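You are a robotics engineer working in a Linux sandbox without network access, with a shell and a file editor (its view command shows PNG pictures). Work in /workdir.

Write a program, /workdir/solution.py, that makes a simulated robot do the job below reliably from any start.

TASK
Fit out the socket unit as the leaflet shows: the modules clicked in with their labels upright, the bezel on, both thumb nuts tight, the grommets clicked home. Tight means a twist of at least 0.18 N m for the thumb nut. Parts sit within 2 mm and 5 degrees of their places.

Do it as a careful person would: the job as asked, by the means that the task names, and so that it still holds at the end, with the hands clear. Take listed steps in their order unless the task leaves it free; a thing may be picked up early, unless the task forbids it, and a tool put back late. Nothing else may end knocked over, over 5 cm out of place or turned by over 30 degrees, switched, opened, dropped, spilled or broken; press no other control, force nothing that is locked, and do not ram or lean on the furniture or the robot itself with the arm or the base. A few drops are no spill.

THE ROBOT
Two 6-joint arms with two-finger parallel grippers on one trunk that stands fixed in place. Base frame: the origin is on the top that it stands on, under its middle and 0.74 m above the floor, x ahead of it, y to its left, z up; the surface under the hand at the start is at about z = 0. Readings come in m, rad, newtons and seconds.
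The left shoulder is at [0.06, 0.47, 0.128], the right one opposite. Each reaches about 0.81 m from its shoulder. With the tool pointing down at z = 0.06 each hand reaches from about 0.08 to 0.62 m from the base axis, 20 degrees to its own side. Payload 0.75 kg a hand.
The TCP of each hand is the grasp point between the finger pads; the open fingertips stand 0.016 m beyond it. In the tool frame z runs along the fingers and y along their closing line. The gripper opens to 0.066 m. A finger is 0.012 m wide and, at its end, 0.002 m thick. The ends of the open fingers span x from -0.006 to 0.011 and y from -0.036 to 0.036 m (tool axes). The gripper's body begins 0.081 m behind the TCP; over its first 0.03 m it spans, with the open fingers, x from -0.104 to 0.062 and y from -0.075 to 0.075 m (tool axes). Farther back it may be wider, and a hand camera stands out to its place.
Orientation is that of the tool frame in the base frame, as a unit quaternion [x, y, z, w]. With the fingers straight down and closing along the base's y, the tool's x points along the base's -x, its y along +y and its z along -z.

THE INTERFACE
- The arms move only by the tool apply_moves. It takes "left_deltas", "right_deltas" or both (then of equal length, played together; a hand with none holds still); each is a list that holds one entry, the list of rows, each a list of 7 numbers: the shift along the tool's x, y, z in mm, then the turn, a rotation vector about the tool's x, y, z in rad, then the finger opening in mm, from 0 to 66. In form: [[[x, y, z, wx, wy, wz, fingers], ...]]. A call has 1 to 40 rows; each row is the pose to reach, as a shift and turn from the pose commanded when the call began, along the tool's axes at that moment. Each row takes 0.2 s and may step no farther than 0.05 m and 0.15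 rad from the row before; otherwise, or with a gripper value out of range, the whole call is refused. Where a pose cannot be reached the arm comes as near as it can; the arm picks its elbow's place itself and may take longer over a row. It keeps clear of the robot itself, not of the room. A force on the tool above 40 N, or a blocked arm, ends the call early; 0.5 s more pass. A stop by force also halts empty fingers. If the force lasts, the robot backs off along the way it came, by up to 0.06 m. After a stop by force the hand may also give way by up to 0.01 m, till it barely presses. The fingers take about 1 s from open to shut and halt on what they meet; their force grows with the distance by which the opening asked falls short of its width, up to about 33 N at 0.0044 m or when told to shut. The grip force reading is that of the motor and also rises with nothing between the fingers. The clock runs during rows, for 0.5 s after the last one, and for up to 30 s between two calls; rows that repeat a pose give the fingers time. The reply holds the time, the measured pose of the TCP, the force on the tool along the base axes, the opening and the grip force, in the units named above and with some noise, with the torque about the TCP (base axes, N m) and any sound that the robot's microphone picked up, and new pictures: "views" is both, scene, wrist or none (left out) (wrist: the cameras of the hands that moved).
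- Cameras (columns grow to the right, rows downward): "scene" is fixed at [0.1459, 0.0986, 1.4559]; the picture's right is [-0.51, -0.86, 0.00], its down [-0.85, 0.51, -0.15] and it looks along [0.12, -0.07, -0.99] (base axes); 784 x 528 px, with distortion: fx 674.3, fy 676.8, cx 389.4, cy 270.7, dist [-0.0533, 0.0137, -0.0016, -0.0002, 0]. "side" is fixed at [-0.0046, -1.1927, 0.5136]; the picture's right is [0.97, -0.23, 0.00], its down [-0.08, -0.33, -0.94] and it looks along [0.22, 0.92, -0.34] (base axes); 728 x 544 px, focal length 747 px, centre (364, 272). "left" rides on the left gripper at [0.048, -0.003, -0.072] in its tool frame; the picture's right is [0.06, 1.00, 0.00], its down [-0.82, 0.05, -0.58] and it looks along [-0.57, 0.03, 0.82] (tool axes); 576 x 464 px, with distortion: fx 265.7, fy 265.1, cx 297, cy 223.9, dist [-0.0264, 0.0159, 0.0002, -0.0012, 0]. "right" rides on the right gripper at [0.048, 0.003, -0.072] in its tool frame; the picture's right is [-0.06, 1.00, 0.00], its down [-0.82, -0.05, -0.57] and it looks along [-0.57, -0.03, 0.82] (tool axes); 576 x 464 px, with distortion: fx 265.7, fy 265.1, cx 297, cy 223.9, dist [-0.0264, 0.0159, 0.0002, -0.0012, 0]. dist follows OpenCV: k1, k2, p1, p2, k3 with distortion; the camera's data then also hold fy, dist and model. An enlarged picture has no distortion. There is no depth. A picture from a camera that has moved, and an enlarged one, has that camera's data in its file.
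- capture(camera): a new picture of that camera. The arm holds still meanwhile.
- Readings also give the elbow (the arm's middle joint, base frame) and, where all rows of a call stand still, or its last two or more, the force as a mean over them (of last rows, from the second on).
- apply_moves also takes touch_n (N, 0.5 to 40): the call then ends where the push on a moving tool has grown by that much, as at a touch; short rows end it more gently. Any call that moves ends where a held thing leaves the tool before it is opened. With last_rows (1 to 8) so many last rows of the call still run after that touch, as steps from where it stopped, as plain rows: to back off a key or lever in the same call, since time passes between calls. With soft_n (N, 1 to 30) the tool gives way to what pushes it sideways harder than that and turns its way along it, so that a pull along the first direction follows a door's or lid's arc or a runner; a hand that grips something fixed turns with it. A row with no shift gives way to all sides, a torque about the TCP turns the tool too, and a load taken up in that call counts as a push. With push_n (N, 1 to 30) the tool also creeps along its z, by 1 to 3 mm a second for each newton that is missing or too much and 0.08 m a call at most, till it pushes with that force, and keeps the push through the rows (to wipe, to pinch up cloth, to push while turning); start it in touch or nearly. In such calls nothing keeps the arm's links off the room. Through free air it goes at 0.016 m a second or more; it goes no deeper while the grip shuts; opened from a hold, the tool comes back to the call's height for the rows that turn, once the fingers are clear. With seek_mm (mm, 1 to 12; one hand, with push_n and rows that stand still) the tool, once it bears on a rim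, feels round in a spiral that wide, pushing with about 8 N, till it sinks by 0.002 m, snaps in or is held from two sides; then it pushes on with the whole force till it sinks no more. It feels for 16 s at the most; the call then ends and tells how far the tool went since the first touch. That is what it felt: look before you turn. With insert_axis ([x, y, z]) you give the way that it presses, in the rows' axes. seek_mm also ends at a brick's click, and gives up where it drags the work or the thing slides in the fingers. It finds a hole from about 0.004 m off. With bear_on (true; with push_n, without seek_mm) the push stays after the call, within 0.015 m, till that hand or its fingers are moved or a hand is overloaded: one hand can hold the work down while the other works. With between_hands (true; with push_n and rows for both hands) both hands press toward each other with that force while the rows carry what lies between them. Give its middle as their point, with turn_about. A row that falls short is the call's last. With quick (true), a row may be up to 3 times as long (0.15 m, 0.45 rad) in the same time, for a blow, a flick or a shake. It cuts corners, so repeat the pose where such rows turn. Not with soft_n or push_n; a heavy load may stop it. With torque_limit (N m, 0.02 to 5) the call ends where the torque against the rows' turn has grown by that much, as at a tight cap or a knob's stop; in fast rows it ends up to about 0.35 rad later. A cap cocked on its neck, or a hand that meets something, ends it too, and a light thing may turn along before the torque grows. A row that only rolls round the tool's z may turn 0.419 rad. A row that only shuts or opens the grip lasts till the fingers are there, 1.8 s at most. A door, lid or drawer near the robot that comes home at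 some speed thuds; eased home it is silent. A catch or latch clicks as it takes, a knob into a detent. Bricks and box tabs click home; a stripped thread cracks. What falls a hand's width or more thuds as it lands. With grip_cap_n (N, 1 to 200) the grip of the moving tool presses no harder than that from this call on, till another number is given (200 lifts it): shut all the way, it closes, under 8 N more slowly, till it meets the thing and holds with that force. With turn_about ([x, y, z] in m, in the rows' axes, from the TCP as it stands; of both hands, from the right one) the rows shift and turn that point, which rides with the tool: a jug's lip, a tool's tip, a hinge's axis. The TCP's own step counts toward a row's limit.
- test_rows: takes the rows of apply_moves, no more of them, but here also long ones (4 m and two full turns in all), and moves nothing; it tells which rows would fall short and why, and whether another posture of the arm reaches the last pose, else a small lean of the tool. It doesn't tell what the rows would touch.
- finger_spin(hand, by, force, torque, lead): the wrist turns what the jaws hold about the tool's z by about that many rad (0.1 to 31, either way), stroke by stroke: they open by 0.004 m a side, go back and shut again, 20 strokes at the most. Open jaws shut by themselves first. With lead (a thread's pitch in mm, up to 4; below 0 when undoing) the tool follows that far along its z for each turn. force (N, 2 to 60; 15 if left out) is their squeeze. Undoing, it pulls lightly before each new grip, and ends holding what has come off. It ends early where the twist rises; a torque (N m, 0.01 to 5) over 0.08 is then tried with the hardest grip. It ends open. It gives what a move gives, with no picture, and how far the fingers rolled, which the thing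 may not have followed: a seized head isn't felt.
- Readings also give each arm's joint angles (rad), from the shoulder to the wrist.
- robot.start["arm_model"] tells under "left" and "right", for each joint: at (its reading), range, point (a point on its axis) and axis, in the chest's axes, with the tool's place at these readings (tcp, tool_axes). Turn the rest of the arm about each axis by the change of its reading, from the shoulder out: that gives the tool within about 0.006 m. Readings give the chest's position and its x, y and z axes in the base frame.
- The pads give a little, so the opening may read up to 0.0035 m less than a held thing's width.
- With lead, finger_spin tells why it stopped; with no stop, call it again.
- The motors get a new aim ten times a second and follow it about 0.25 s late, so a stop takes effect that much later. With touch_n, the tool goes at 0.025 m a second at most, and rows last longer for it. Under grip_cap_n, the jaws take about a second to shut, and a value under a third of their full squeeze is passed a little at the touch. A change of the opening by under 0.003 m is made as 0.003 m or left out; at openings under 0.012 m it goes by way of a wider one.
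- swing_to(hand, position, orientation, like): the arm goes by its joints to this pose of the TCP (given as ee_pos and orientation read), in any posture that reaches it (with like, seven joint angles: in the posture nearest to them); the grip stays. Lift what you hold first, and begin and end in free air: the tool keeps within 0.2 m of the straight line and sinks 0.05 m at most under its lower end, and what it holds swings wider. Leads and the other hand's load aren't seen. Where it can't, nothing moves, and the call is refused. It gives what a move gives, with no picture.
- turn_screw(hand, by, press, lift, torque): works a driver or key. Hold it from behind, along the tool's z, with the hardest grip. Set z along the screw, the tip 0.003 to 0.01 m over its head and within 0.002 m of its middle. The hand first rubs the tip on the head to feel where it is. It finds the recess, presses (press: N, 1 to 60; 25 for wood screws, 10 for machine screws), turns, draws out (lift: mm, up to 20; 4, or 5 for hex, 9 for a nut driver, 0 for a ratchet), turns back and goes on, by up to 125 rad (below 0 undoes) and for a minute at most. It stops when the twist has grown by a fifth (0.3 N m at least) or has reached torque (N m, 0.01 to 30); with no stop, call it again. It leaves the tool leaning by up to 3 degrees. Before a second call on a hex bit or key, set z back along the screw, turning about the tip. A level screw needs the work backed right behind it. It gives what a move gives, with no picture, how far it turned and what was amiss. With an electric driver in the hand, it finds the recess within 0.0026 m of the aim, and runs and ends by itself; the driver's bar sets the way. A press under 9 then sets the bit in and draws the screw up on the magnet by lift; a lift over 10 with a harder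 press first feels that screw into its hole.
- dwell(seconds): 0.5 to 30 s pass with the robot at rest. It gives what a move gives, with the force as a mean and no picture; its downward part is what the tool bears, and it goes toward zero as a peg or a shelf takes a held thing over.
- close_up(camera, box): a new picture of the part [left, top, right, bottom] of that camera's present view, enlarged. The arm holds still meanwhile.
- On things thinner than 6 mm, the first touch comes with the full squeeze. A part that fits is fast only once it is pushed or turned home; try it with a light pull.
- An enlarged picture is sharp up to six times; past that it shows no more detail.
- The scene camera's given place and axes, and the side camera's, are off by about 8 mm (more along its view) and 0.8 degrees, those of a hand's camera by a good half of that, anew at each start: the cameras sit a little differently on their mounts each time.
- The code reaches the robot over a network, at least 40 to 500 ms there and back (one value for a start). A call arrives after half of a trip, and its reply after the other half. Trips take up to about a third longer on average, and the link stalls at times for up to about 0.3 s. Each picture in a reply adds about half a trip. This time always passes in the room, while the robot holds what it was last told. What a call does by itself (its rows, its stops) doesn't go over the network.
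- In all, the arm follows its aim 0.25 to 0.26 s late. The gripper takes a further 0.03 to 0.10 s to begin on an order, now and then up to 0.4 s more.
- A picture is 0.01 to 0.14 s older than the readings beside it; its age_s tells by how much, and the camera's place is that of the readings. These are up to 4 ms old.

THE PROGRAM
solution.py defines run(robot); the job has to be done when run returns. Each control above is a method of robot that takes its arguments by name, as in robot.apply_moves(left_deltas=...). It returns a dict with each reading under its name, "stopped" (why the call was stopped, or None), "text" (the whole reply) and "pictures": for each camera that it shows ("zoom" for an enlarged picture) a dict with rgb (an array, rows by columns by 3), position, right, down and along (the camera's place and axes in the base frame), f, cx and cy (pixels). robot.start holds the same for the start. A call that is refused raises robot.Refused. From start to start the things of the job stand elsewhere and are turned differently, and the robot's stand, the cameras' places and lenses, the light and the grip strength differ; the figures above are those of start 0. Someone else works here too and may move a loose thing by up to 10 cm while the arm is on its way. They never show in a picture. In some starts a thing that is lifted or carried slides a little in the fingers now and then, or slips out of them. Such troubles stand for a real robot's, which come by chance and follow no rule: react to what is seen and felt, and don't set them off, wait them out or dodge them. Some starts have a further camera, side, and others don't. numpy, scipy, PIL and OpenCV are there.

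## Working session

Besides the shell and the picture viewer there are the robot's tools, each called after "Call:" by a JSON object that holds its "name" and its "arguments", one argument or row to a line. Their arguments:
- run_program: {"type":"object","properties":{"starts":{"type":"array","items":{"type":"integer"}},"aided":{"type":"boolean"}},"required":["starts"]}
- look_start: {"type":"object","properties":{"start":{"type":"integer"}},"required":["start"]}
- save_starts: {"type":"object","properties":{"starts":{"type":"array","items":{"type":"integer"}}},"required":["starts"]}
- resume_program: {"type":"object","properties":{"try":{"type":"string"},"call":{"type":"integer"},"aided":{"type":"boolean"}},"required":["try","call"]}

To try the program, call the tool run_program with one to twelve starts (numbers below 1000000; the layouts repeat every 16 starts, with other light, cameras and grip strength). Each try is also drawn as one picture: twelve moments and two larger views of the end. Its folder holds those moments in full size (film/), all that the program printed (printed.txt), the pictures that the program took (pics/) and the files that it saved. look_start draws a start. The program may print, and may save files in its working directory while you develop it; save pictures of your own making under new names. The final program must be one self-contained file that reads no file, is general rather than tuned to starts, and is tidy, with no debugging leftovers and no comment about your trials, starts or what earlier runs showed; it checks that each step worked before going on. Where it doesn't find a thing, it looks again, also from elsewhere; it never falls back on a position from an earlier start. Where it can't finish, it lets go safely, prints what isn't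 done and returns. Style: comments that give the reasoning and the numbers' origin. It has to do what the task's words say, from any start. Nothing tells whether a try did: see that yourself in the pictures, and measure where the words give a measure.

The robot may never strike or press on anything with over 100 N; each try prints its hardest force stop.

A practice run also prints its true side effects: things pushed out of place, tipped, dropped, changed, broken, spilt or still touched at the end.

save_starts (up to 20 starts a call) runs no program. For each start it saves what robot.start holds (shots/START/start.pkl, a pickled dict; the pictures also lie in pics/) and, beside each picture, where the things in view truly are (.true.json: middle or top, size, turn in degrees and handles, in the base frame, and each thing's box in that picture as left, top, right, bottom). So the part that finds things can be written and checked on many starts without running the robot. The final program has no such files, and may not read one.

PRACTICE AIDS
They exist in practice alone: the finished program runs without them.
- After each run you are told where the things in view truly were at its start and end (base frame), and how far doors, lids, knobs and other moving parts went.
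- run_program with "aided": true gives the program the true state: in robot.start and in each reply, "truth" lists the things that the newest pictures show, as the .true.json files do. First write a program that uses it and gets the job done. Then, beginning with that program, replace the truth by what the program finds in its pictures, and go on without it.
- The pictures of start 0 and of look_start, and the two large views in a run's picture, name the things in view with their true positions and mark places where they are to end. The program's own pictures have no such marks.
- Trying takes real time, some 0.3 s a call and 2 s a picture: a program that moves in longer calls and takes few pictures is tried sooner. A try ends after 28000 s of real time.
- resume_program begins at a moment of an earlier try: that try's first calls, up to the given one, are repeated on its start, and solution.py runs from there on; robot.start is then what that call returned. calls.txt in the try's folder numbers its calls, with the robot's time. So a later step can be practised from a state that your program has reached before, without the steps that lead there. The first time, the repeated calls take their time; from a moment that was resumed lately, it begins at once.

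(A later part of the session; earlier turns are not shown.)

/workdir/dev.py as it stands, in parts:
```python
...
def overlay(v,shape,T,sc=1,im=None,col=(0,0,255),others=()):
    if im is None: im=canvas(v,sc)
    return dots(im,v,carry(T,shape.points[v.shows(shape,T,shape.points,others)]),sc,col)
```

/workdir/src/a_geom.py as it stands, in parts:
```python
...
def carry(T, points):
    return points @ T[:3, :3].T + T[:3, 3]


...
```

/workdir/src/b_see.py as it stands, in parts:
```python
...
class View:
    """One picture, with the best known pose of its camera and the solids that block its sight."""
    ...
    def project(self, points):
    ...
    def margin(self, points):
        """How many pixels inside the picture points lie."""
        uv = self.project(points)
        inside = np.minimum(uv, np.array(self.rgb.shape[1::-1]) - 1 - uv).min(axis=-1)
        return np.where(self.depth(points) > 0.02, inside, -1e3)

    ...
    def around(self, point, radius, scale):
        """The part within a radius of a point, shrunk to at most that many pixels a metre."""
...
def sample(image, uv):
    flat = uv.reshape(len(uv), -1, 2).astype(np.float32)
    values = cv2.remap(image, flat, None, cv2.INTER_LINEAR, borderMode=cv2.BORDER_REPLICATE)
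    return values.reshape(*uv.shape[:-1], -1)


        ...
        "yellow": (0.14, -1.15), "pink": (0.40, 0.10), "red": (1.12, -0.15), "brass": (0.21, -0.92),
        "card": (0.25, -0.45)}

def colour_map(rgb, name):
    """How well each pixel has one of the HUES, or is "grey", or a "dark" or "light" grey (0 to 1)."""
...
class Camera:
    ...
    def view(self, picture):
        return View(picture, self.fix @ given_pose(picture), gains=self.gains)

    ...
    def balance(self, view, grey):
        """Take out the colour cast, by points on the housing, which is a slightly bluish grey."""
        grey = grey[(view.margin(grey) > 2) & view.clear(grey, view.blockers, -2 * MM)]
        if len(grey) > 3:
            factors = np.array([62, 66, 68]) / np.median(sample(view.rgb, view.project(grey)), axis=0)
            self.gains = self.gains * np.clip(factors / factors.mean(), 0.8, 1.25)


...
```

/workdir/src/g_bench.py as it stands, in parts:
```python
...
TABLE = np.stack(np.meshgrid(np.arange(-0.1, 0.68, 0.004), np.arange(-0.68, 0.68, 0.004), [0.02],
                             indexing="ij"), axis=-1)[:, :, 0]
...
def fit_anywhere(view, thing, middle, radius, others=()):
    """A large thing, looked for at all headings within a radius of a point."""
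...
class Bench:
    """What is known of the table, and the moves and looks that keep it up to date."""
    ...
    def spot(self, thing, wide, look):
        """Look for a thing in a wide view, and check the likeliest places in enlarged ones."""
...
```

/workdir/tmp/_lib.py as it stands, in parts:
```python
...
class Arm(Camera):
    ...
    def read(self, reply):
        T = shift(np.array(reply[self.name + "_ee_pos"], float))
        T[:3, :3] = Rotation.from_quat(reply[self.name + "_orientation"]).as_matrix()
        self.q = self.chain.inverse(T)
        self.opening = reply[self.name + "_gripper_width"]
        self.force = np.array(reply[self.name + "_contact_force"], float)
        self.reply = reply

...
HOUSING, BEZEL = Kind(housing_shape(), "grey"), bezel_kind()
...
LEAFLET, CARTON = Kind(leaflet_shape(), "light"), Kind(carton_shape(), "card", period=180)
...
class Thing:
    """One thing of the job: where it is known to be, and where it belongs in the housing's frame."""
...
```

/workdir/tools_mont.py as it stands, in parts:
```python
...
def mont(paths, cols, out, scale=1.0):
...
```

```bash
cd /workdir; cat src/f_cal.py src/g_bench.py
```

```text
# ---------------------------------------------------------------- room to move

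# The robot's own stand, measured in its pictures: the foot and the leaning pole, and the arms' bases.
STAND = ([drum(102, 0, 38), drum(74, 0, 95, -8)]
         + [drum(46, 0, z + 40, -0.36 * (z - 50), sides=12) for z in range(90, 500, 20)]
         + [prism for y in (-470, 470)
            for prism in (drum(205, 0, 20, 60, y), drum(135, 0, 85, 60, y), drum(110, 0, 180, 60, y))])


class Relief:
    """How high a point has to be, over each millimetre of the table, to keep clear of all obstacles."""
    MARGINS = (3, 7, 12, 24)        # mm: for fingertips, fingers, the hand's body, and with room to spare
    CORNER, SIZE = np.array([-400, -800]), (1300, 1600)

    def __init__(self, prisms, left, right):
        self.maps = np.empty((4, *self.SIZE), np.int16)
        prisms = sorted((p / MM for p in prisms), key=lambda p: p[:, 2].max())
        for heights, margin in zip(self.maps, self.MARGINS):
            heights[:] = min(margin, 9)
            for prism in prisms:
                foot = cv2.convexHull(np.round(prism[:, :2] - self.CORNER)[:, ::-1].astype(np.int32))
                top = int(prism[:, 2].max()) + margin
                cv2.fillConvexPoly(heights, foot, top)
                cv2.polylines(heights, [foot], True, top, 2 * margin)
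        self.maps[:, :, :int(right / MM) - self.CORNER[1]] = 2000
        self.maps[:, :, int(left / MM) - self.CORNER[1]:] = 2000

    def spare(self, poses, points, ranks):
        """For each pose, the least height (m) to spare under points that ride with it."""
        world = (np.float32(poses[:, :3, :3] / MM) @ np.float32(points.T)) + np.float32(poses[:, :3, 3:] / MM)
        row, column = (np.clip(world[:, k] - self.CORNER[k] + 0.5, 0, self.SIZE[k] - 1).astype(np.int32)
                       for k in (0, 1))
        return (world[:, 2] - self.maps[ranks, row, column]).min(axis=1) * MM


@functools.cache
def hand_points(opening):
    """Points all over the hand (opening in mm), and which of the margins each has to keep."""
    fingers = []
    for prism in finger_prisms(opening * MM):
        base, tip = prism[4:8], prism[8:]
        for share in (0, 0.08, 0.18, 0.3, 0.45, 0.6, 0.8, 1):
            ring = tip + (base - tip) * share
            fingers += [*ring, *(ring + np.roll(ring, 1, axis=0)) / 2]
    body = np.vstack([outline(prism, 18 * MM) for prism in HAND_BODY[:3]] + [HAND_BODY[3]])
    body = body[(body[:, 2] > -0.1) | (np.abs(body[:, 0]) > 0.03) | (np.abs(body[:, 1]) > 0.07)]
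    points = np.vstack([fingers, body])
    return points, np.digitize(-points[:, 2], (0.0, 0.055))


def reachable(arm, q):
    """Whether joint angles keep clear of the limits, of a stretched elbow and of a straight wrist."""
    low, high = arm.chain.limits.T
    return (((q > low + 0.05) & (q < high - 0.05)).all(axis=-1)
            & (q[..., 2] > 0.5) & (q[..., 2] < 2.98) & (q[..., 4] > 0.3) & (np.abs(q[..., 3]) < 2.0))


def way_between(start, goal):
    """Joint angles on the straight way between two postures, in steps that one row can take."""
    span = np.abs(goal - start)
    count = int(np.ceil(max(span @ (0.6, 0.6, 0.45, 0.2, 0.2, 0) / 0.04, span.sum() / 0.115, 1)))
    return start + (goal - start) * np.linspace(0, 1, count + 1)[1:, None]


# ---------------------------------------------------------------- calibration

# What the robot's description leads one to expect of six joint offsets and of the camera's mount.
USUAL_ERRORS = np.array([.02, .007, .007, .05, .04, .06, .003, .003, .005, .006, .006, .006])


def viewpoints(arm, housing, relief, count):
    """Postures from which pictures of the housing tell the most about the arm's errors."""
    random = np.random.default_rng(0)
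    poses = []
    for _ in range(2500):
        R = turn(np.r_[random.normal(0, 0.35, 2), 0]) @ turn(Z * random.uniform(-np.pi, np.pi)) @ DOWN
        # The fingers hide the picture's lower part, so the housing is put above its middle.
        sight = np.array([random.uniform(-0.35, -0.1), random.uniform(-0.3, 0.3), 1]) * random.uniform(0.2, 0.27)
        if -(R[:3, :3] @ sight)[2] > 0.82 * norm(sight):        # from lower down, bevels falsify its edges
            poses.append(shift(housing[:3, 3] - R[:3, :3] @ (arm.mount[:3, 3] + sight)) @ R)
    poses = np.array(poses)
    q = arm.joints(poses)
    q = q[reachable(arm, q) & (np.abs(q[:, 3]) < 1.3) & (relief.spare(poses, hand_points(66)[0], 3) > 0.02)]
    T, points, axes = arm.chain.forward(q)
    # How the housing seems to move with each error, in units of what a picture resolves.
    eye, axes_of_tool = (T @ arm.mount)[:, None, :3, 3], np.swapaxes(T[:, :3, :3], 1, 2)
    effects = np.concatenate([np.concatenate(pair, axis=2) for pair in (
        (np.cross(axes, housing[:3, 3] - points), axes), (axes_of_tool, 0 * axes_of_tool),
        (np.cross(axes_of_tool, housing[:3, 3] - eye), axes_of_tool))], axis=1)
    effects = np.concatenate([effects * USUAL_ERRORS[:, None], np.tile(0.03 * np.eye(6)[[0, 1, 5]], (len(q), 1, 1))], axis=1)
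    effects /= (4e-4, 4e-4, 6e-4, 5e-3, 5e-3, 2e-3)
    gains, known, chosen = effects @ np.swapaxes(effects, 1, 2), np.eye(15), []
    for _ in range(count):
        worth = np.linalg.slogdet(known + gains)[1]
        worth[chosen] = 0
        chosen.append(int(worth.argmax()))
        known = known + gains[chosen[-1]]
    return sorted(q[chosen], key=lambda joints: joints[5])


def sight_housing(view, shape, housing, sure):
    """The housing in a hand's picture; before any calibration it may seem 50 mm and 8 degrees off."""
    turns, radius = ((-2, 0, 2), 0.025) if sure else (np.arange(-12, 13, 2), 0.07)
    found = search(view, shape, [housing @ turn(Z * a * DEG) for a in turns], radius, scale=700)
    fits = []
    for _, T in found[:1 if sure else 3]:
        # The bays' edges lie close together, so the coarse rounds start from several distances.
        for depth in (0,) if sure else (-0.012, 0, 0.012):
            start = shift(depth * view.pose[:3, 2]) @ T
            fits.append(refine([view], shape, start, doubt([10] * 3, [4] * 3),
                               widths=np.array([4, 3, 2, 1.2, 0.6, 0.3, 0.2]) * MM))
    return max(fits, key=lambda fit: fit.support, default=Fit(housing))


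def solve_calibration(sightings, housing):
    """Joint offsets and camera mounts under which all sightings agree on one level housing.

    sightings holds, for each arm, a list of views with the housing's fit in the camera's frame.
    Gives the housing's pose, and for each arm how badly each sighting agrees (1 is usual).
    """
    arms = [arm for arm in sightings if sightings[arm]]
    floor = doubt([0.3] * 3, [0.12] * 3)
    weights = {arm: np.array([np.linalg.cholesky(np.linalg.inv(np.linalg.inv(fit.information) + floor)).T
                              for _, fit in sightings[arm]]) for arm in arms}

    def unpack(x):
        return nudge(housing, np.r_[x[:2], 0, 0, 0, x[2]]), x[3:].reshape(-1, 12)

    def misses(arm, error, pose):
        q = np.array([view.q for view, _ in sightings[arm]])
        seen = np.array([fit.pose for _, fit in sightings[arm]])
        found = arm.chain.pose(q + error[:6]) @ nudge(MOUNTS[arm.name], error[6:]) @ seen
        turns = Rotation.from_matrix(found[:, :3, :3] @ pose[:3, :3].T).as_rotvec()
        return np.einsum("nij,nj->ni", weights[arm], np.c_[found[:, :3, 3] - pose[:3, 3], turns])

    def residual(x):
        pose, errors = unpack(x)
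        return np.concatenate([x[:3] / (0.02, 0.02, 0.03), (errors / USUAL_ERRORS).ravel(),
                               *(misses(arm, error, pose).ravel() for arm, error in zip(arms, errors))])

    pose, errors = unpack(least_squares(residual, 3 + 12 * len(arms), rounds=6))
    for arm, error in zip(arms, errors):
        arm.offsets, arm.mount = error[:6], nudge(MOUNTS[arm.name], error[6:])
    return pose, {arm: norm(misses(arm, error, pose)) / np.sqrt(6) for arm, error in zip(arms, errors)}


# ---------------------------------------------------------------- finding things

TABLE = np.stack(np.meshgrid(np.arange(-0.1, 0.68, 0.004), np.arange(-0.68, 0.68, 0.004), [0.02],
                             indexing="ij"), axis=-1)[:, :, 0]
SURE = 0.6          # a search's score is above 0.7 on the thing itself, and below 0.5 on others


def likely_places(view, kind, others):
    """Places on the table that stand out by the kind's colour, the likeliest first."""
    share = colour_map(sample(view.rgb, view.project(TABLE)), kind.colour) * (view.margin(TABLE) > 0)
    response = cv2.blur(share, (5, 5)) - cv2.blur(share, (17, 17))
    places = []
    for _ in range(60):
        row, column = np.unravel_index(response.argmax(), response.shape)
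        if response[row, column] < 0.08 or len(places) == 5:
            break
        if view.clear(TABLE[row, column][None], [*view.blockers, *others], -5 * MM)[0]:
            places.append(TABLE[row, column])
        cv2.circle(response, (int(column), int(row)), 8, 0, -1)
    return places


def rest_doubt(size):
    """A thing on the table may be anywhere near, but its height and tilt are known."""
    return doubt([size, size, 2], [0.6, 0.6, size])


def fit_near(view, shape, poses, radius, others):
    """The best fit of a shape near one of these poses: its score and its pose."""
    size = norm(shape.corners - shape.middle).max()
    scale = np.clip(60 / size, 600, 1800)
    best = (0.0, poses[0])
    for _, T in search(view, shape, poses, radius, others, scale)[:min(3, len(poses))]:
        T = refine([view], shape, T, rest_doubt(4), others=others,
                   widths=np.array([2, 1.2, 0.6, 0.3, 0.2]) * MM).pose
        scores = search(view, shape, [T], 0.0, others, scale)
        if scores and scores[0][0] > best[0]:
            best = (scores[0][0], T)
    return best


def fit_anywhere(view, thing, middle, radius, others=()):
    """A large thing, looked for at all headings within a radius of a point."""
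    poses = [shift(*middle, 0) @ T for T in thing.kind.headings(thing.kind.rests[0], 5)]
    poses = [T for T in poses if view.shows(thing.shape, T, thing.shape.points).sum() > 0.3 * len(thing.shape.points)]
    found = search(view, thing.shape, poses, radius, scale=300) if poses else []
    return max((fit_near(view, thing.shape, [T @ turn(Z * a * DEG) for a in (0, -3, 3)], 0.025, others)
                for _, T in found[:4]), key=lambda result: result[0], default=(0.0, None))


class Bench:
    """What is known of the table, and the moves and looks that keep it up to date."""

    def __init__(self, robot):
        self.robot = robot
        self.scene = Camera(robot, "scene")
        self.arms = [Arm(robot, "left"), Arm(robot, "right")]
        self.housing = Thing("housing", HOUSING)
        self.parts = parts_list()
        self.bezel = next(part for part in self.parts if part.kind is BEZEL)
        self.scenery = []

    def loose(self):
        """The things that lie on the table by themselves."""
        held = [arm.load for arm in self.arms]
        return [self.housing] + [part for part in self.parts if not part.fitted and part not in held]

    def known(self, but=None):
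        return [thing for thing in self.loose() + self.scenery if thing.pose is not None and thing is not but]

    def solids(self, but=None):
        return [planes for thing in self.known(but) for planes in thing.solids()]

    def relief(self, but=None):
        prisms = [carry(thing.pose, prism) for thing in self.known(but) for prism in thing.shape.prisms]
        # Walls may stand at the table's ends, so the hands stay near the span of the shoulders and the parts.
        ys = [thing.middle()[1] for thing in self.loose() if thing.pose is not None]
        return Relief(STAND + prisms, max([0.55] + [y + 0.1 for y in ys]), min([-0.55] + [y - 0.1 for y in ys]))

    # ------------------------------------------------------------ travel

    def travel(self, arm, T):
        """Take the tool to T by the lowest of several ways that clears everything, load included."""
        for other in self.arms:
            if other is not arm:
                self.park(other)
        self.route(arm, arm.joints(T))

    def route(self, arm, goal):
        relief = self.relief()
        points, ranks = hand_points(round(max(arm.opening / MM, arm.asked)))
        if arm.load:
            load = carry(arm.hold, np.vstack([outline(prism, 12 * MM) for prism in arm.load.shape.prisms]))
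            points, ranks = np.vstack([points, load]), np.r_[ranks, np.ones(len(load), int)]

        def lifted(q, height):
            T = raised(arm.chain.pose(q + arm.offsets), height)
            for _ in range(12):         # higher up the reach is shorter, so draw in till it is enough
                if reachable(arm, arm.joints(T)):
                    return arm.joints(T)
                T[:2, 3] += (hub[:2, 3] - T[:2, 3]) * 0.15
            return q

        hub = shift(0.3, 0.5 * arm.chain.shoulder[1], 0.22) @ DOWN
        ways = [[]] + [[lifted(arm.q, h), lifted(goal, h)] for h in (0.03, 0.06, 0.1, 0.16)]
        # A turn of the wrist that sweeps too near something is made over the middle of the arm's own side.
        ways += [[way[0], *(np.r_[arm.joints(hub)[:5], q[5]] for q in way), way[1]] for way in ways[2:]]
        best = None
        for way in ways:
            stops = [arm.q, *way, goal]
            path = np.vstack([way_between(a, b) for a, b in zip(stops, stops[1:])])
            fine = np.vstack([path, (path[1:] + path[:-1]) / 2]) + arm.offsets
            poses = arm.chain.pose(fine)
            # Between its ends a way has to keep the next wider margins.
            ends = np.minimum(*(norm(fine - arm.offsets - q) for q in (arm.q, goal))) < 0.12
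            spare = np.where(ends, relief.spare(poses, points, ranks), relief.spare(poses, points, ranks + 1)).min()
            if best is None or spare > best[0]:
                best = (spare, path)
            if spare > 0.008:
                break
        if best[0] < -0.02:
            raise Mishap(f"the {arm.name} arm has no clear way")
        arm.follow(best[1])

    def parking(self, arm):
        """High over its own base, an arm hides nothing and is out of the other one's way."""
        return arm.joints(shift(0.21, 0.96 * arm.chain.shoulder[1], 0.33) @ DOWN)

    def park(self, arm):
        if norm(arm.q - self.parking(arm)) > 0.2:
            self.route(arm, self.parking(arm))

    # ------------------------------------------------------------ looking

    def overview(self, points=None):
        view = self.scene.look(points)
        view.blockers = [planes for arm in self.arms for planes in arm.shadow()]
        return view

    def spot(self, thing, wide, look):
        """Look for a thing in a wide view, and check the likeliest places in enlarged ones."""
        others, kind = self.solids(thing), thing.kind
        if kind in (HOUSING, BEZEL):
            score, pose = fit_anywhere(wide, thing, (0.28, 0.0), 0.38)
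            if score > 0.5:
                score, pose = fit_near(look(carry(pose, thing.shape.corners * 1.15)), thing.shape, [pose], 0.01, others)
            thing.pose = pose if score > SURE else None
            return
        for place in likely_places(wide, kind, others + list(map(planes_of, STAND))):
            view = look(cube(place, 0.045))
            poses = [shift(*place[:2], 0) @ T for rest in kind.rests for T in kind.headings(rest, 10)]
            score, pose = fit_near(view, thing.shape, poses, 0.028, others)
            if score > SURE:
                thing.pose = pose
                return

    def find(self):
        """Look for all things whose places aren't known: from above, then with the hands' cameras."""
        def missing():
            # Dark things come last: by then the modules' dark bodies are accounted for.
            return sorted((t for t in self.loose() if t.pose is None), key=lambda t: t.kind.colour == "dark")

        if missing():
            for arm in self.arms:
                self.park(arm)
            wide = self.overview()
            for thing in missing():
                self.spot(thing, wide, self.overview)
                thing.watched = thing.pose is not None
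        for arm in self.arms:
            for bearing, reach in itertools.product((0, 45, 90), (0.22, 0.4)):
                if missing() and not arm.load:
                    way = turn(-Z * np.sign(arm.chain.shoulder[1]) * bearing * DEG)
                    self.travel(arm, shift(arm.chain.shoulder * (1, 1, 0)) @ way @ shift(reach, 0, 0.22)
                                @ turn(Y * 0.3) @ DOWN)
                    wide = arm.look()
                    for thing in missing():
                        self.spot(thing, wide, arm.look)

    def track(self, view, from_above=False):
        """Check the things that should be in plain sight; those that aren't there count as lost."""
        for thing in self.loose():
            if thing.pose is None or (from_above and not thing.watched):
                continue
            shape, others = thing.shape, self.solids(thing)
            bare = view.clear(carry(thing.pose, shape.points), placed(thing.pose, shape.solids), 0.15 * MM)
            ray = view.pose[:3, 3] - thing.middle()
            if (view.shows(shape, thing.pose, shape.points, others).sum() < 0.9 * bare.sum()
                    or ray[2] < 0.6 * norm(ray) or not (from_above or norm(ray) < 0.3)):
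                continue
            score, pose = fit_near(view, shape, [thing.pose], 0.012, others)
            if score < 0.5:
                thing.pose = None
            elif not from_above or norm(gap(thing.pose, pose)[:2]) > 0.008:
                thing.pose = pose

    # ------------------------------------------------------------ getting ready

    def survey(self):
        """Find the housing and what stands round the work, calibrate on the housing, find the parts."""
        for arm in self.arms:
            arm.swing(self.parking(arm))
        wide = self.overview()
        self.spot(self.housing, wide, self.overview)
        if self.housing.pose is None:
            raise Mishap("the housing wasn't found")
        self.scene.balance(wide, carry(self.housing.pose, HOUSING.shape.paint[0][1]))
        wide = self.overview()
        for kind, middle in ((LEAFLET, (0.62, 0.0)), (CARTON, (0.62, 0.4)), (CARTON, (0.62, -0.4))):
            thing = Thing("scenery", kind)
            score, thing.pose = fit_anywhere(wide, thing, middle, 0.25)
            self.scenery += [thing] if score > 0.45 else []
        self.calibrate()
        # The scene camera's error is what makes the housing seem to be elsewhere.
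        view = self.overview(carry(self.housing.pose, HOUSING.shape.corners * 1.4))
        lever = np.eye(6)
        lever[:3, 3:] = np.cross(np.eye(3), self.housing.pose[:3, 3] - view.pose[:3, 3]).T
        _, pose = fit_near(view, HOUSING.shape, [self.housing.pose @ turn(Z * a * DEG) for a in (0, -2, 2)], 0.04, ())
        seen = refine([view], HOUSING.shape, pose, lever @ doubt([8, 8, 12], [0.6] * 3) @ lever.T, self.housing.pose)
        self.scene.fix = self.housing.pose @ inv(seen.pose)
        for thing in self.scenery:
            thing.pose = level(self.scene.fix @ thing.pose, thing.pose[2, 3])
        self.housing.watched = True
        self.find()
        if self.bezel.pose is not None:
            self.scenery.append(Thing("bezel rest", REST))
            self.scenery[-1].pose = level(self.bezel.pose, 14 * MM)

    def calibrate(self):
        """The hands truly lie up to 7 degrees from where they are read; the housing serves as a gauge."""
        sightings = {arm: [] for arm in self.arms}
        shape, housing = HOUSING.shape, level(self.housing.pose, HOUSING_TOP)

        def sight(arm, view, sure):
            fit = sight_housing(view, shape, housing, sure)
            fit.pose = inv(view.pose) @ fit.pose
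            return [(view, fit)] if fit.support > 0.45 else []

        for arm in self.arms:
            for q in viewpoints(arm, housing, self.relief(), 9):
                sure = len(sightings[arm]) > 1
                self.travel(arm, arm.chain.pose(q + arm.offsets))
                self.robot.dwell(seconds=0.5)
                sightings[arm] += sight(arm, arm.look(carry(housing, shape.corners * 1.1) if sure else None), sure)
                if sightings[arm]:
                    housing, _ = solve_calibration(sightings, housing)
            self.park(arm)
        # The first pictures were read with poor knowledge, so all are read again, and odd ones left out.
        for arm in self.arms:
            views, sightings[arm] = [view for view, _ in sightings[arm]], []
            for view in views:
                view.pose = arm.chain.pose(view.q + arm.offsets) @ arm.mount
                view.blockers = placed(view.pose @ inv(arm.mount), map(planes_of, finger_prisms(arm.opening)))
                sightings[arm] += sight(arm, view, True)
            arm.balance(views[-1], carry(housing, shape.paint[0][1]))
        housing, misses = solve_calibration(sightings, housing)
        sightings = {arm: [s for s, miss in zip(sightings[arm], misses[arm]) if miss < 2.5] for arm in self.arms}
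        self.housing.pose, misses = solve_calibration(sightings, housing)
        self.misses = misses
```

```bash
cd /workdir; cat exp/devkit.py exp/e2.py tmp/c3.py dev.py build.py
```

```text
# ================================================================ development only
import threading, os, sys, time, pickle
np.set_printoptions(precision=2, suppress=True, linewidth=200)
def watchdog(sec):
    def f():
        threading.Event().wait(sec); print('WATCHDOG', flush=True); os._exit(3)
    threading.Thread(target=f, daemon=True).start()
class Spy:
    """Logs every call."""
    def __init__(s, robot):
        s._r = robot; s.first = s.start = robot.start; s.before = 0; s.Refused = robot.Refused; s.log = []; s.truth = {}; s.note(robot.start); s.t0=time.time(); s.spent={}
    def note(s, r):
        for t in r.get('truth') or []: s.truth.setdefault(t['name'], []); 
        names = {t['name'] for t in r.get('truth') or []}
        s.latest = r.get('truth') or getattr(s, 'latest', [])
    def __getattr__(s, name):
        f = getattr(s._r, name)
        def call(**k):
            t = time.time(); r = f(**k); s.note(r); dt=time.time()-t
            a=s.spent.setdefault(name,[0,0.]); a[0]+=1; a[1]+=dt
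            s.log.append((name, k, {a: b for a, b in r.items() if a not in ('pictures',)}, dt)); return r
        return call
def brief(r):
    keep=[l for l in r['text'].split('\n') if not re.match(r'(left|right)[_ ]|chest|t:',l)]
    return ' / '.join(keep)[:600]
def truth_pose_errors(b, truth):
    out=[]
    for th in b.loose():
        if th.pose is None: out.append(th.name[:8]+':LOST'); continue
        key={'first':th.name.split()[1],'second':th.name.split()[1],'blue':'network','yellow':'network'}.get(th.name.split()[0],th.name.split()[0])
        c=[t for t in truth if key in t['name'] and t['name']!='bezel rest']
        d=min((norm(np.array(t['centre'][:2])-th.middle()[:2]) for t in c),default=-1e-3)
        out.append('%.0f'%(d*1000))
    return ' '.join(out)
def keep(b,name='state.pkl'):
    d=dict(arms=[dict((k,v) for k,v in a.__dict__.items() if k in('offsets','mount','sag','band','aim','asked','gains','hold'))|dict(load=a.load and a.load.name) for a in b.arms],
           scene=(b.scene.fix,b.scene.gains),things=[dict((k,v) for k,v in t.__dict__.items() if k not in('kind','shape','seat')) for t in [b.housing]+b.parts],
           scenery=[([LEAFLET,CARTON,REST].index(t.kind),t.pose) for t in b.scenery],start=b.robot.first,calls=len(b.robot.log)+b.robot.before)
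    pickle.dump(d,open(name,'wb'))
def revive(robot,path,cls):
    d=pickle.load(open(path,'rb')); now=robot.start; robot.start=robot.first=d['start']; robot.before=d['calls']; b=cls(robot)
    for t,v in zip([b.housing]+b.parts,d['things']): t.__dict__.update(v)
    r=robot.dwell(seconds=.5) if hasattr(robot,'_r') else None
    for a,v in zip(b.arms,d['arms']):
        a.__dict__.update(v); a.load=next((p for p in b.parts if p.name==v['load']),None)
        if r: a.read(r)
    b.scene.fix,b.scene.gains=d['scene']
    for k,p in d['scenery']: t=Thing('scenery',[LEAFLET,CARTON,REST][k]); t.pose=p; b.scenery.append(t)
    for p in b.parts:
        if p.fitted: b.housing.shape=b.housing.shape.joined(p.shape,p.seat)
    return b
def run(robot):
    watchdog(600); robot=Spy(robot); t0=time.time(); c0=time.process_time()
    b=Bench(robot); b.survey(); keep(b)
    tr=robot.start['truth']+robot.capture(camera='scene')['truth']
    t=[t for t in tr if 'housing' in t['name']][0]; Ht=shift(*t['centre'][:2],.045)@turn(Z*t['yaw']*DEG)
    print('H err',gap(Ht,b.housing.pose)[[0,1,5]]*1000,'miss',[np.round(m,1) for m in b.misses.values()],'scenery',len(b.scenery))
    print('err',truth_pose_errors(b,tr))
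    print('sag',b.arms[0].sag*1000,b.arms[0].band*1000)
    print('wall',round(time.time()-t0),'cpu',round(time.process_time()-c0),{k:(v[0],round(v[1])) for k,v in robot.spent.items()})
    pickle.dump(robot.log,open('log.pkl','wb'))
exec(open('dev.py').read())
class R: pass
for s in (16,19,21):
    D=pickle.load(open(f'runs/006_start{s}/D.pkl','rb')); r=R(); r.start=pickle.load(open(f'shots/{s%16}/start.pkl','rb'))
    b=Bench(r); wide=View(D['scene']); tiles=[View(p) for p in D['tiles']]
    look=lambda pts:max(tiles+[wide],key=lambda v:min(v.margin(pts).min(),20)-(v is wide)*25)
    t0=time.time(); b.spot(b.housing,wide,look); print('housing',time.time()-t0)
    for kind, middle in ((LEAFLET, (0.62, 0.0)), (CARTON, (0.62, 0.4)), (CARTON, (0.62, -0.4))):
        thing = Thing("scenery", kind); score, thing.pose = fit_anywhere(wide, thing, middle, 0.25); b.scenery.append(thing); print(round(score,2),thing.pose[:2,3],end=' ')
    print(time.time()-t0)
    fn=fit_near
    def fit_near(*a):
        r=fn(*a); print('%.2f'%r[0],end=' '); return r
    for p in b.parts:
        print(p.name[:12],end=' '); b.spot(p,wide,look); print(None if p.pose is None else p.middle()*1000,end=' | ')
    fit_near=fn
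    print(time.time()-t0); t0=time.time(); rel=b.relief(); print('relief',time.time()-t0)
    for a in b.arms: V=viewpoints(a,b.housing.pose,rel,9); print(np.ptp(V,axis=0),time.time()-t0,b.parking(a),len(hand_points(66)[0]))
import sys,pickle,glob,json,time,os
import numpy as np, cv2
np.set_printoptions(precision=2,suppress=True,linewidth=200)
_src=''.join(open(f).read() for f in sorted(glob.glob('/workdir/src/[a-y]_*.py')))
open('/workdir/tmp/_lib.py','w').write(_src)
exec(compile(_src,'/workdir/tmp/_lib.py','exec'))
from tools_mont import mont
def canvas(v,sc=1,gamma=.75):
    return cv2.resize((255*(v.rgb[...,::-1]/255.)**gamma).astype('u1'),None,fx=sc,fy=sc,interpolation=cv2.INTER_CUBIC)
def dots(im,v,pts,sc=1,col=(0,0,255),r=7):
    for u in v.project(pts):
        if np.abs(u).max()<3000: cv2.circle(im,tuple(np.round(((u+.5)*sc-.5)*8).astype(int).tolist()),r,col,-1,cv2.LINE_AA,3)
    return im
def overlay(v,shape,T,sc=1,im=None,col=(0,0,255),others=()):
    if im is None: im=canvas(v,sc)
    return dots(im,v,carry(T,shape.points[v.shows(shape,T,shape.points,others)]),sc,col)
import glob,sys
src=''.join(open(f).read() for f in sorted(glob.glob('/workdir/src/[a-y]_*.py')))
for f in sys.argv[1:]: src+=open(f).read()
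compile(src,'solution.py','exec'); open('/workdir/solution.py','w').write(src); print(len(src.split('\n')),'lines')
```

View /workdir/start0/pics/000_scene.png

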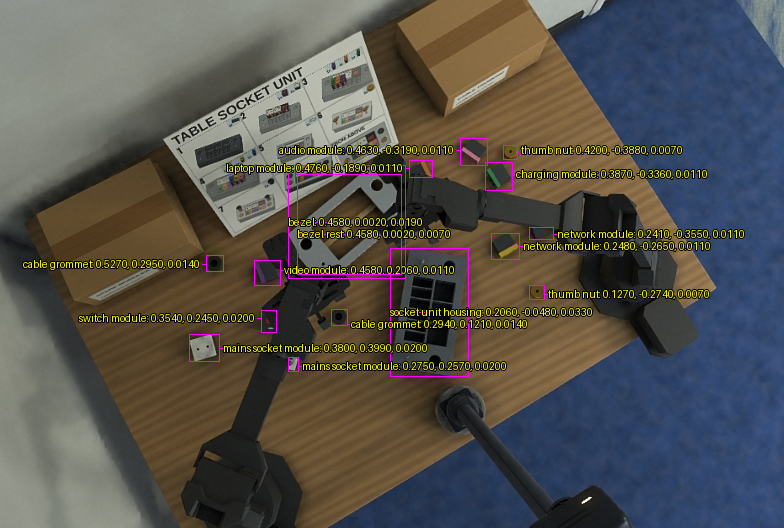

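```bash
cd /workdir; cat tools_mont.py; cat > tmp/d1.py <<'E'
exec(open('dev.py').read())
ims=[]
for s in (16,17,18,19,20,21):
    D=pickle.load(open(f'runs/006_start{s}/D.pkl','rb')); ims.append(cv2.resize(D['scene']['rgb'][...,::-1],None,fx=.8,fy=.8,interpolation=cv2.INTER_AREA))
cv2.imwrite('tmp/m1.png',np.vstack([np.hstack(ims[i:i+2]) for i in (0,2,4)]))
print(D['truth'][:3])
E
timeout 100 python tmp/d1.py
```

```text
import sys, numpy as np, cv2
def mont(paths, cols, out, scale=1.0):
    ims=[cv2.imread(p) if isinstance(p,str) else p for p in paths]
    ims=[cv2.resize(i,None,fx=scale,fy=scale,interpolation=cv2.INTER_AREA if scale<1 else cv2.INTER_CUBIC) for i in ims]
    h=max(i.shape[0] for i in ims); w=max(i.shape[1] for i in ims)
    rows=(len(ims)+cols-1)//cols
    M=np.zeros((rows*h,cols*w,3),np.uint8)
    for k,i in enumerate(ims):
        M[(k//cols)*h:(k//cols)*h+i.shape[0],(k%cols)*w:(k%cols)*w+i.shape[1]]=i
    cv2.imwrite(out,M)
if __name__=='__main__':
    mont(sys.argv[4:],int(sys.argv[2]),sys.argv[1],float(sys.argv[3]))
[{'name': 'socket unit housing', 'centre': [0.171, -0.148, 0.033], 'size': [0.25, 0.124, 0.065], 'yaw': 85.0, 'tilt': 0, 'foot_top_z': [0.0, 0.065]}, {'name': 'bezel', 'centre': [0.456, -0.051, 0.019], 'size': [0.26, 0.136, 0.009], 'yaw': -89.0, 'tilt': 0, 'foot_top_z': [0.014, 0.023]}, {'name': 'mains socket module', 'centre': [0.462, 0.365, 0.02], 'size': [0.046, 0.045, 0.039], 'yaw': 78.0, 'tilt': 0, 'foot_top_z': [0.0, 0.039]}]
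```

View /workdir/tmp/m1.png

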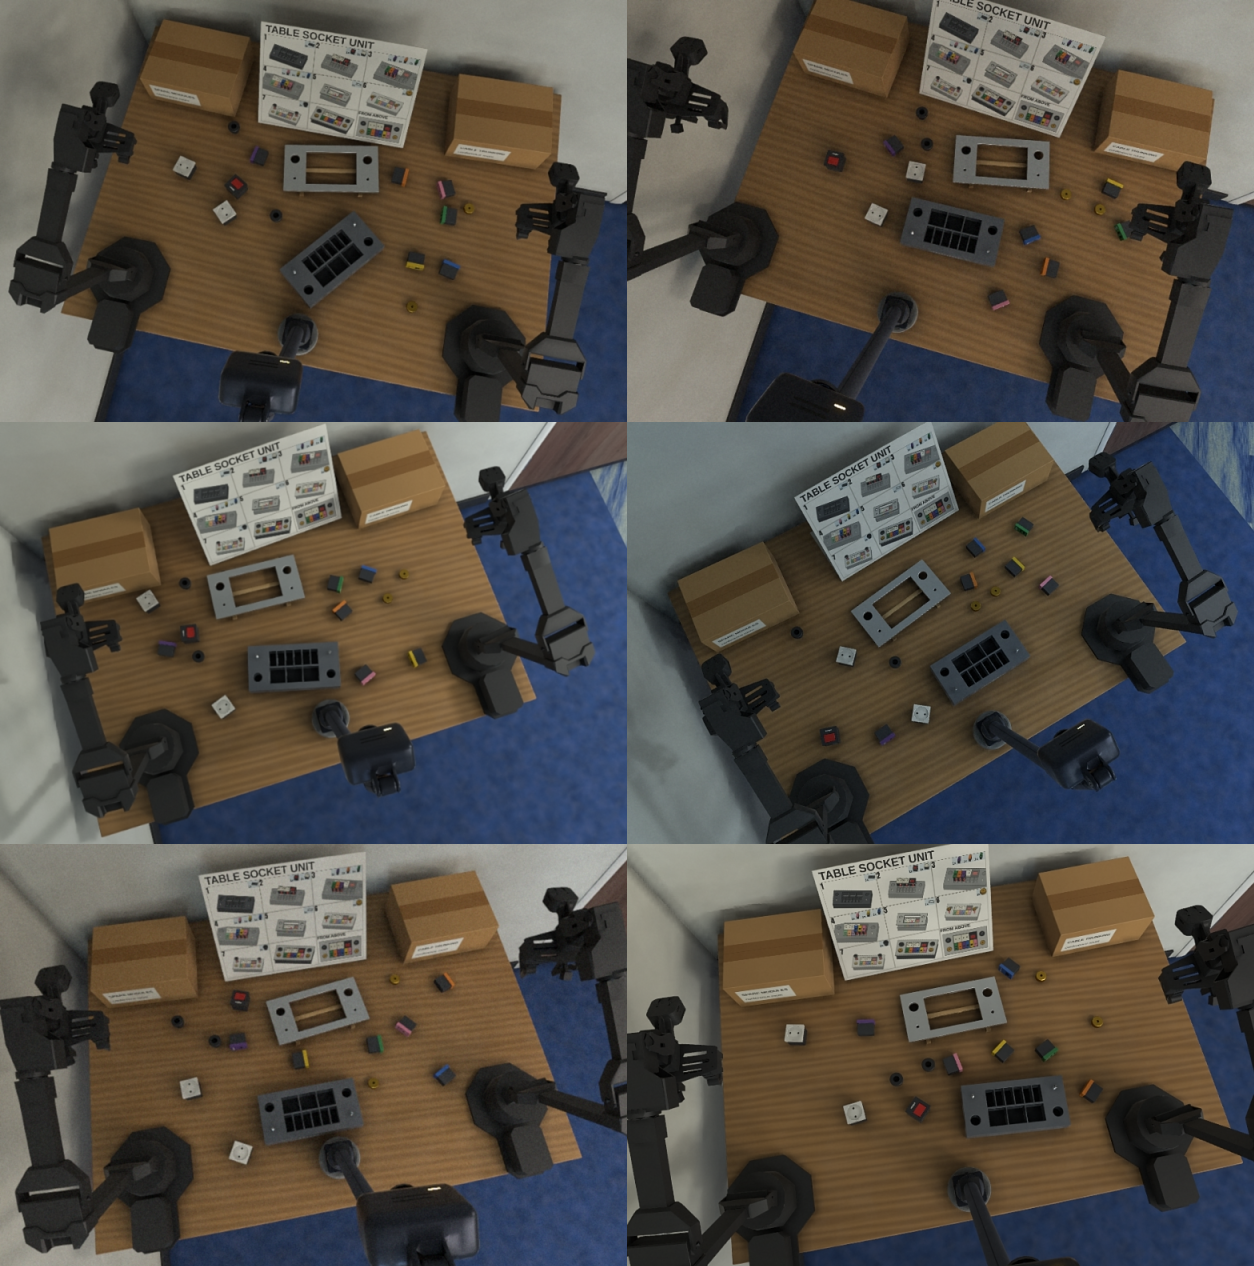

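```bash
cd /workdir; python - <<'E'
import re
s=open('src/g_bench.py').read()
s=s.replace('''    share = colour_map(sample(view.rgb, view.project(TABLE)), kind.colour) * (view.margin(TABLE) > 0)
    response = cv2.blur(share, (5, 5)) - cv2.blur(share, (17, 17))
''','''    colours = sample(view.rgb, view.project(TABLE))
    share, wood = (colour_map(colours, name) * (view.margin(TABLE) > 0) for name in (kind.colour, "wood"))
    response = (cv2.blur(share, (5, 5)) - cv2.blur(share, (21, 21))) * np.minimum(2 * cv2.blur(wood, (25, 25)), 1)
''')
open('src/g_bench.py','w').write(s)
s=open('src/b_see.py').read()
s=s.replace('"card": (0.25, -0.45)}','"card": (0.25, -0.45), "wood": (0.28, -0.45)}')
open('src/b_see.py','w').write(s)
E
cat > tmp/c3.py <<'E'
exec(open('dev.py').read())
class R: pass
ims=[]
for s in map(int,sys.argv[1:]):
    D=pickle.load(open(f'runs/006_start{s}/D.pkl','rb')); r=R(); r.start=pickle.load(open(f'shots/{s%16}/start.pkl','rb'))
    b=Bench(r); wide=View(D['scene']); tiles=[View(p) for p in D['tiles']]
    look=lambda pts:max(tiles+[wide],key=lambda v:min(v.margin(pts).min(),20)-(v is wide)*25)
    t0=time.time(); b.spot(b.housing,wide,look)
    b.scene.balance(wide, carry(b.housing.pose, HOUSING.shape.paint[0][1])); g=b.scene.gains
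    wide=View(D['scene'],gains=g); tiles=[View(p,gains=g) for p in D['tiles']]
    w=sample(wide.rgb,wide.project(TABLE[70:130,100:240])).reshape(-1,3); t=np.log(np.median(w,axis=0)+12.); print('\nstart',s,'gains',g,'wood',t[0]-t[1],t[2]-t[1])
    for kind, middle in ((LEAFLET, (0.62, 0.0)), (CARTON, (0.62, 0.4)), (CARTON, (0.62, -0.4))):
        thing = Thing("scenery", kind); score, thing.pose = fit_anywhere(wide, thing, middle, 0.25); b.scenery.append(thing)
    fn=fit_near
    def fit_near(*a):
        r=fn(*a); print('%.2f'%r[0],end=' '); 
        if .4<r[0]<.68:
            v=a[0].around(carry(r[1],a[1].middle),.04,1e9); sc=200/max(v.rgb.shape); im=overlay(v,a[1],r[1],sc); cv2.putText(im,'%s %.2f'%(p.name[:6],r[0]),(2,14),0,.5,(255,255,255)); ims.append(im)
        return r
    for p in b.parts:
        print(p.name[:9],end=' '); b.spot(p,wide,look); print('NONE' if p.pose is None else round(p.middle()[2]*1000),end=' | ')
    fit_near=fn
    print(time.time()-t0)
mont(ims[:48],8,'tmp/m1.png')
E
timeout 500 python tmp/c3.py 16 17 18 19 20 21 22 23
```

```text
start 16 gains [0.98 0.99 1.02] wood 0.20935022918187407 -0.3586338084240652
first mai 0.53 0.77 21 | second ma 0.53 0.79 18 | switch mo 0.64 18 | charging  0.50 NONE | laptop mo 0.66 19 | video mod 0.74 9 | blue netw 0.65 9 | yellow ne 0.52 0.26 0.23 NONE | audio mod 0.77 9 | bezel 0.90 0.62 0.90 0.73 0.90 18 | first thu 0.71 8 | second th 0.48 0.71 7 | first gro 0.75 14 | second gr 0.66 18 | 16.507505893707275

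start 17 gains [0.98 1.   1.02] wood 0.158224005214894 -0.3364722366212134
first mai 0.35 0.48 0.40 0.77 22 | second ma 0.35 0.48 0.40 0.74 22 | switch mo 0.62 18 | charging  0.57 NONE | laptop mo 0.74 9 | video mod 0.65 10 | blue netw 0.63 9 | yellow ne 0.25 0.24 0.75 8 | audio mod 0.70 12 | bezel 0.89 0.89 0.66 0.60 0.91 23 | first thu 0.72 7 | second th 0.49 0.72 6 | first gro 0.73 15 | second gr 0.75 15 | 20.195059299468994

start 18 gains [1. 1. 1.] wood 0.22089383158019427 -0.361501984687048
first mai 0.43 0.41 0.38 0.39 0.80 20 | second ma 0.43 0.41 0.38 0.39 0.32 NONE | switch mo 0.63 17 | charging  0.62 21 | laptop mo 0.68 7 | video mod 0.69 8 | blue netw 0.66 6 | yellow ne 0.74 6 | audio mod 0.76 7 | bezel 0.87 0.87 0.61 0.70 0.87 12 | first thu 0.73 7 | second th 0.50 0.71 7 | first gro 0.73 14 | second gr 0.72 14 | 16.720742225646973

start 19 gains [1.09 0.99 0.91] wood 0.23922968906583364 -0.35282137462274266
first mai 0.36 0.36 0.41 0.75 16 | second ma 0.36 0.36 0.41 0.80 18 | switch mo 0.63 17 | charging  0.68 6 | laptop mo 0.73 8 | video mod 0.59 NONE | blue netw 0.73 6 | yellow ne 0.22 0.24 0.77 6 | audio mod 0.77 7 | bezel 0.84 0.84 0.62 0.61 0.84 13 | first thu 0.66 8 | second th 0.47 0.67 7 | first gro 0.75 14 | second gr 0.65 18 | 19.585838794708252

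start 20 gains [0.99 1.01 1.  ] wood 0.21848153820839844 -0.3683709837019231
first mai 0.38 0.37 0.33 0.37 0.73 15 | second ma 0.38 0.37 0.33 0.37 0.77 19 | switch mo 0.66 14 | charging  0.68 4 | laptop mo 0.79 4 | video mod 0.69 7 | blue netw 0.55 0.25 0.30 0.27 0.24 NONE | yellow ne 0.26 0.18 0.66 8 | audio mod 0.77 5 | bezel 0.88 0.88 0.71 0.58 0.88 15 | first thu 0.70 7 | second th 0.49 0.66 6 | first gro 0.60 15 | second gr 0.58 0.68 16 | 19.632948875427246

start 21 gains [0.98 1.   1.02] wood 0.1910552367627094 -0.3604414267342091
first mai 0.55 0.39 0.36 0.36 0.48 NONE | second ma 0.55 0.39 0.36 0.36 0.48 NONE | switch mo 0.63 13 | charging  0.63 4 | laptop mo 0.75 6 | video mod 0.72 0 | blue netw 0.73 1 | yellow ne 0.72 6 | audio mod 0.77 6 | bezel 0.88 0.58 0.56 0.66 0.89 5 | first thu 0.67 6 | second th 0.50 0.66 7 | first gro 0.73 14 | second gr 0.74 13 | 17.402247190475464

start 22 gains [1.01 0.98 1.01] wood 0.17384692980298233 -0.32639658463247123
first mai 0.35 0.79 23 | second ma 0.35 0.46 0.79 23 | switch mo 0.64 20 | charging  0.66 10 | laptop mo 0.78 9 | video mod 0.69 10 | blue netw 0.70 12 | yellow ne 0.23 0.74 8 | audio mod 0.74 10 | bezel 0.89 0.89 0.88 0.72 0.89 27 | first thu 0.68 6 | second th 0.56 0.70 8 | first gro 0.75 15 | second gr 0.75 15 | 18.686418294906616

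start 23 gains [1.02 0.99 0.98] wood 0.24397763821705176 -0.3604414267342091
first mai 0.35 0.37 0.32 0.72 20 | second ma 0.35 0.37 0.32 0.38 0.77 21 | switch mo 0.69 21 | charging  0.68 12 | laptop mo 0.75 10 | video mod 0.58 0.58 NONE | blue netw 0.67 10 | yellow ne 0.25 0.21 0.75 10 | audio mod 0.69 10 | bezel 0.87 0.53 0.58 0.54 0.86 23 | first thu 0.67 8 | second th 0.44 0.69 7 | first gro 0.52 0.78 15 | second gr 0.52 0.77 15 | 24.10914373397827
```

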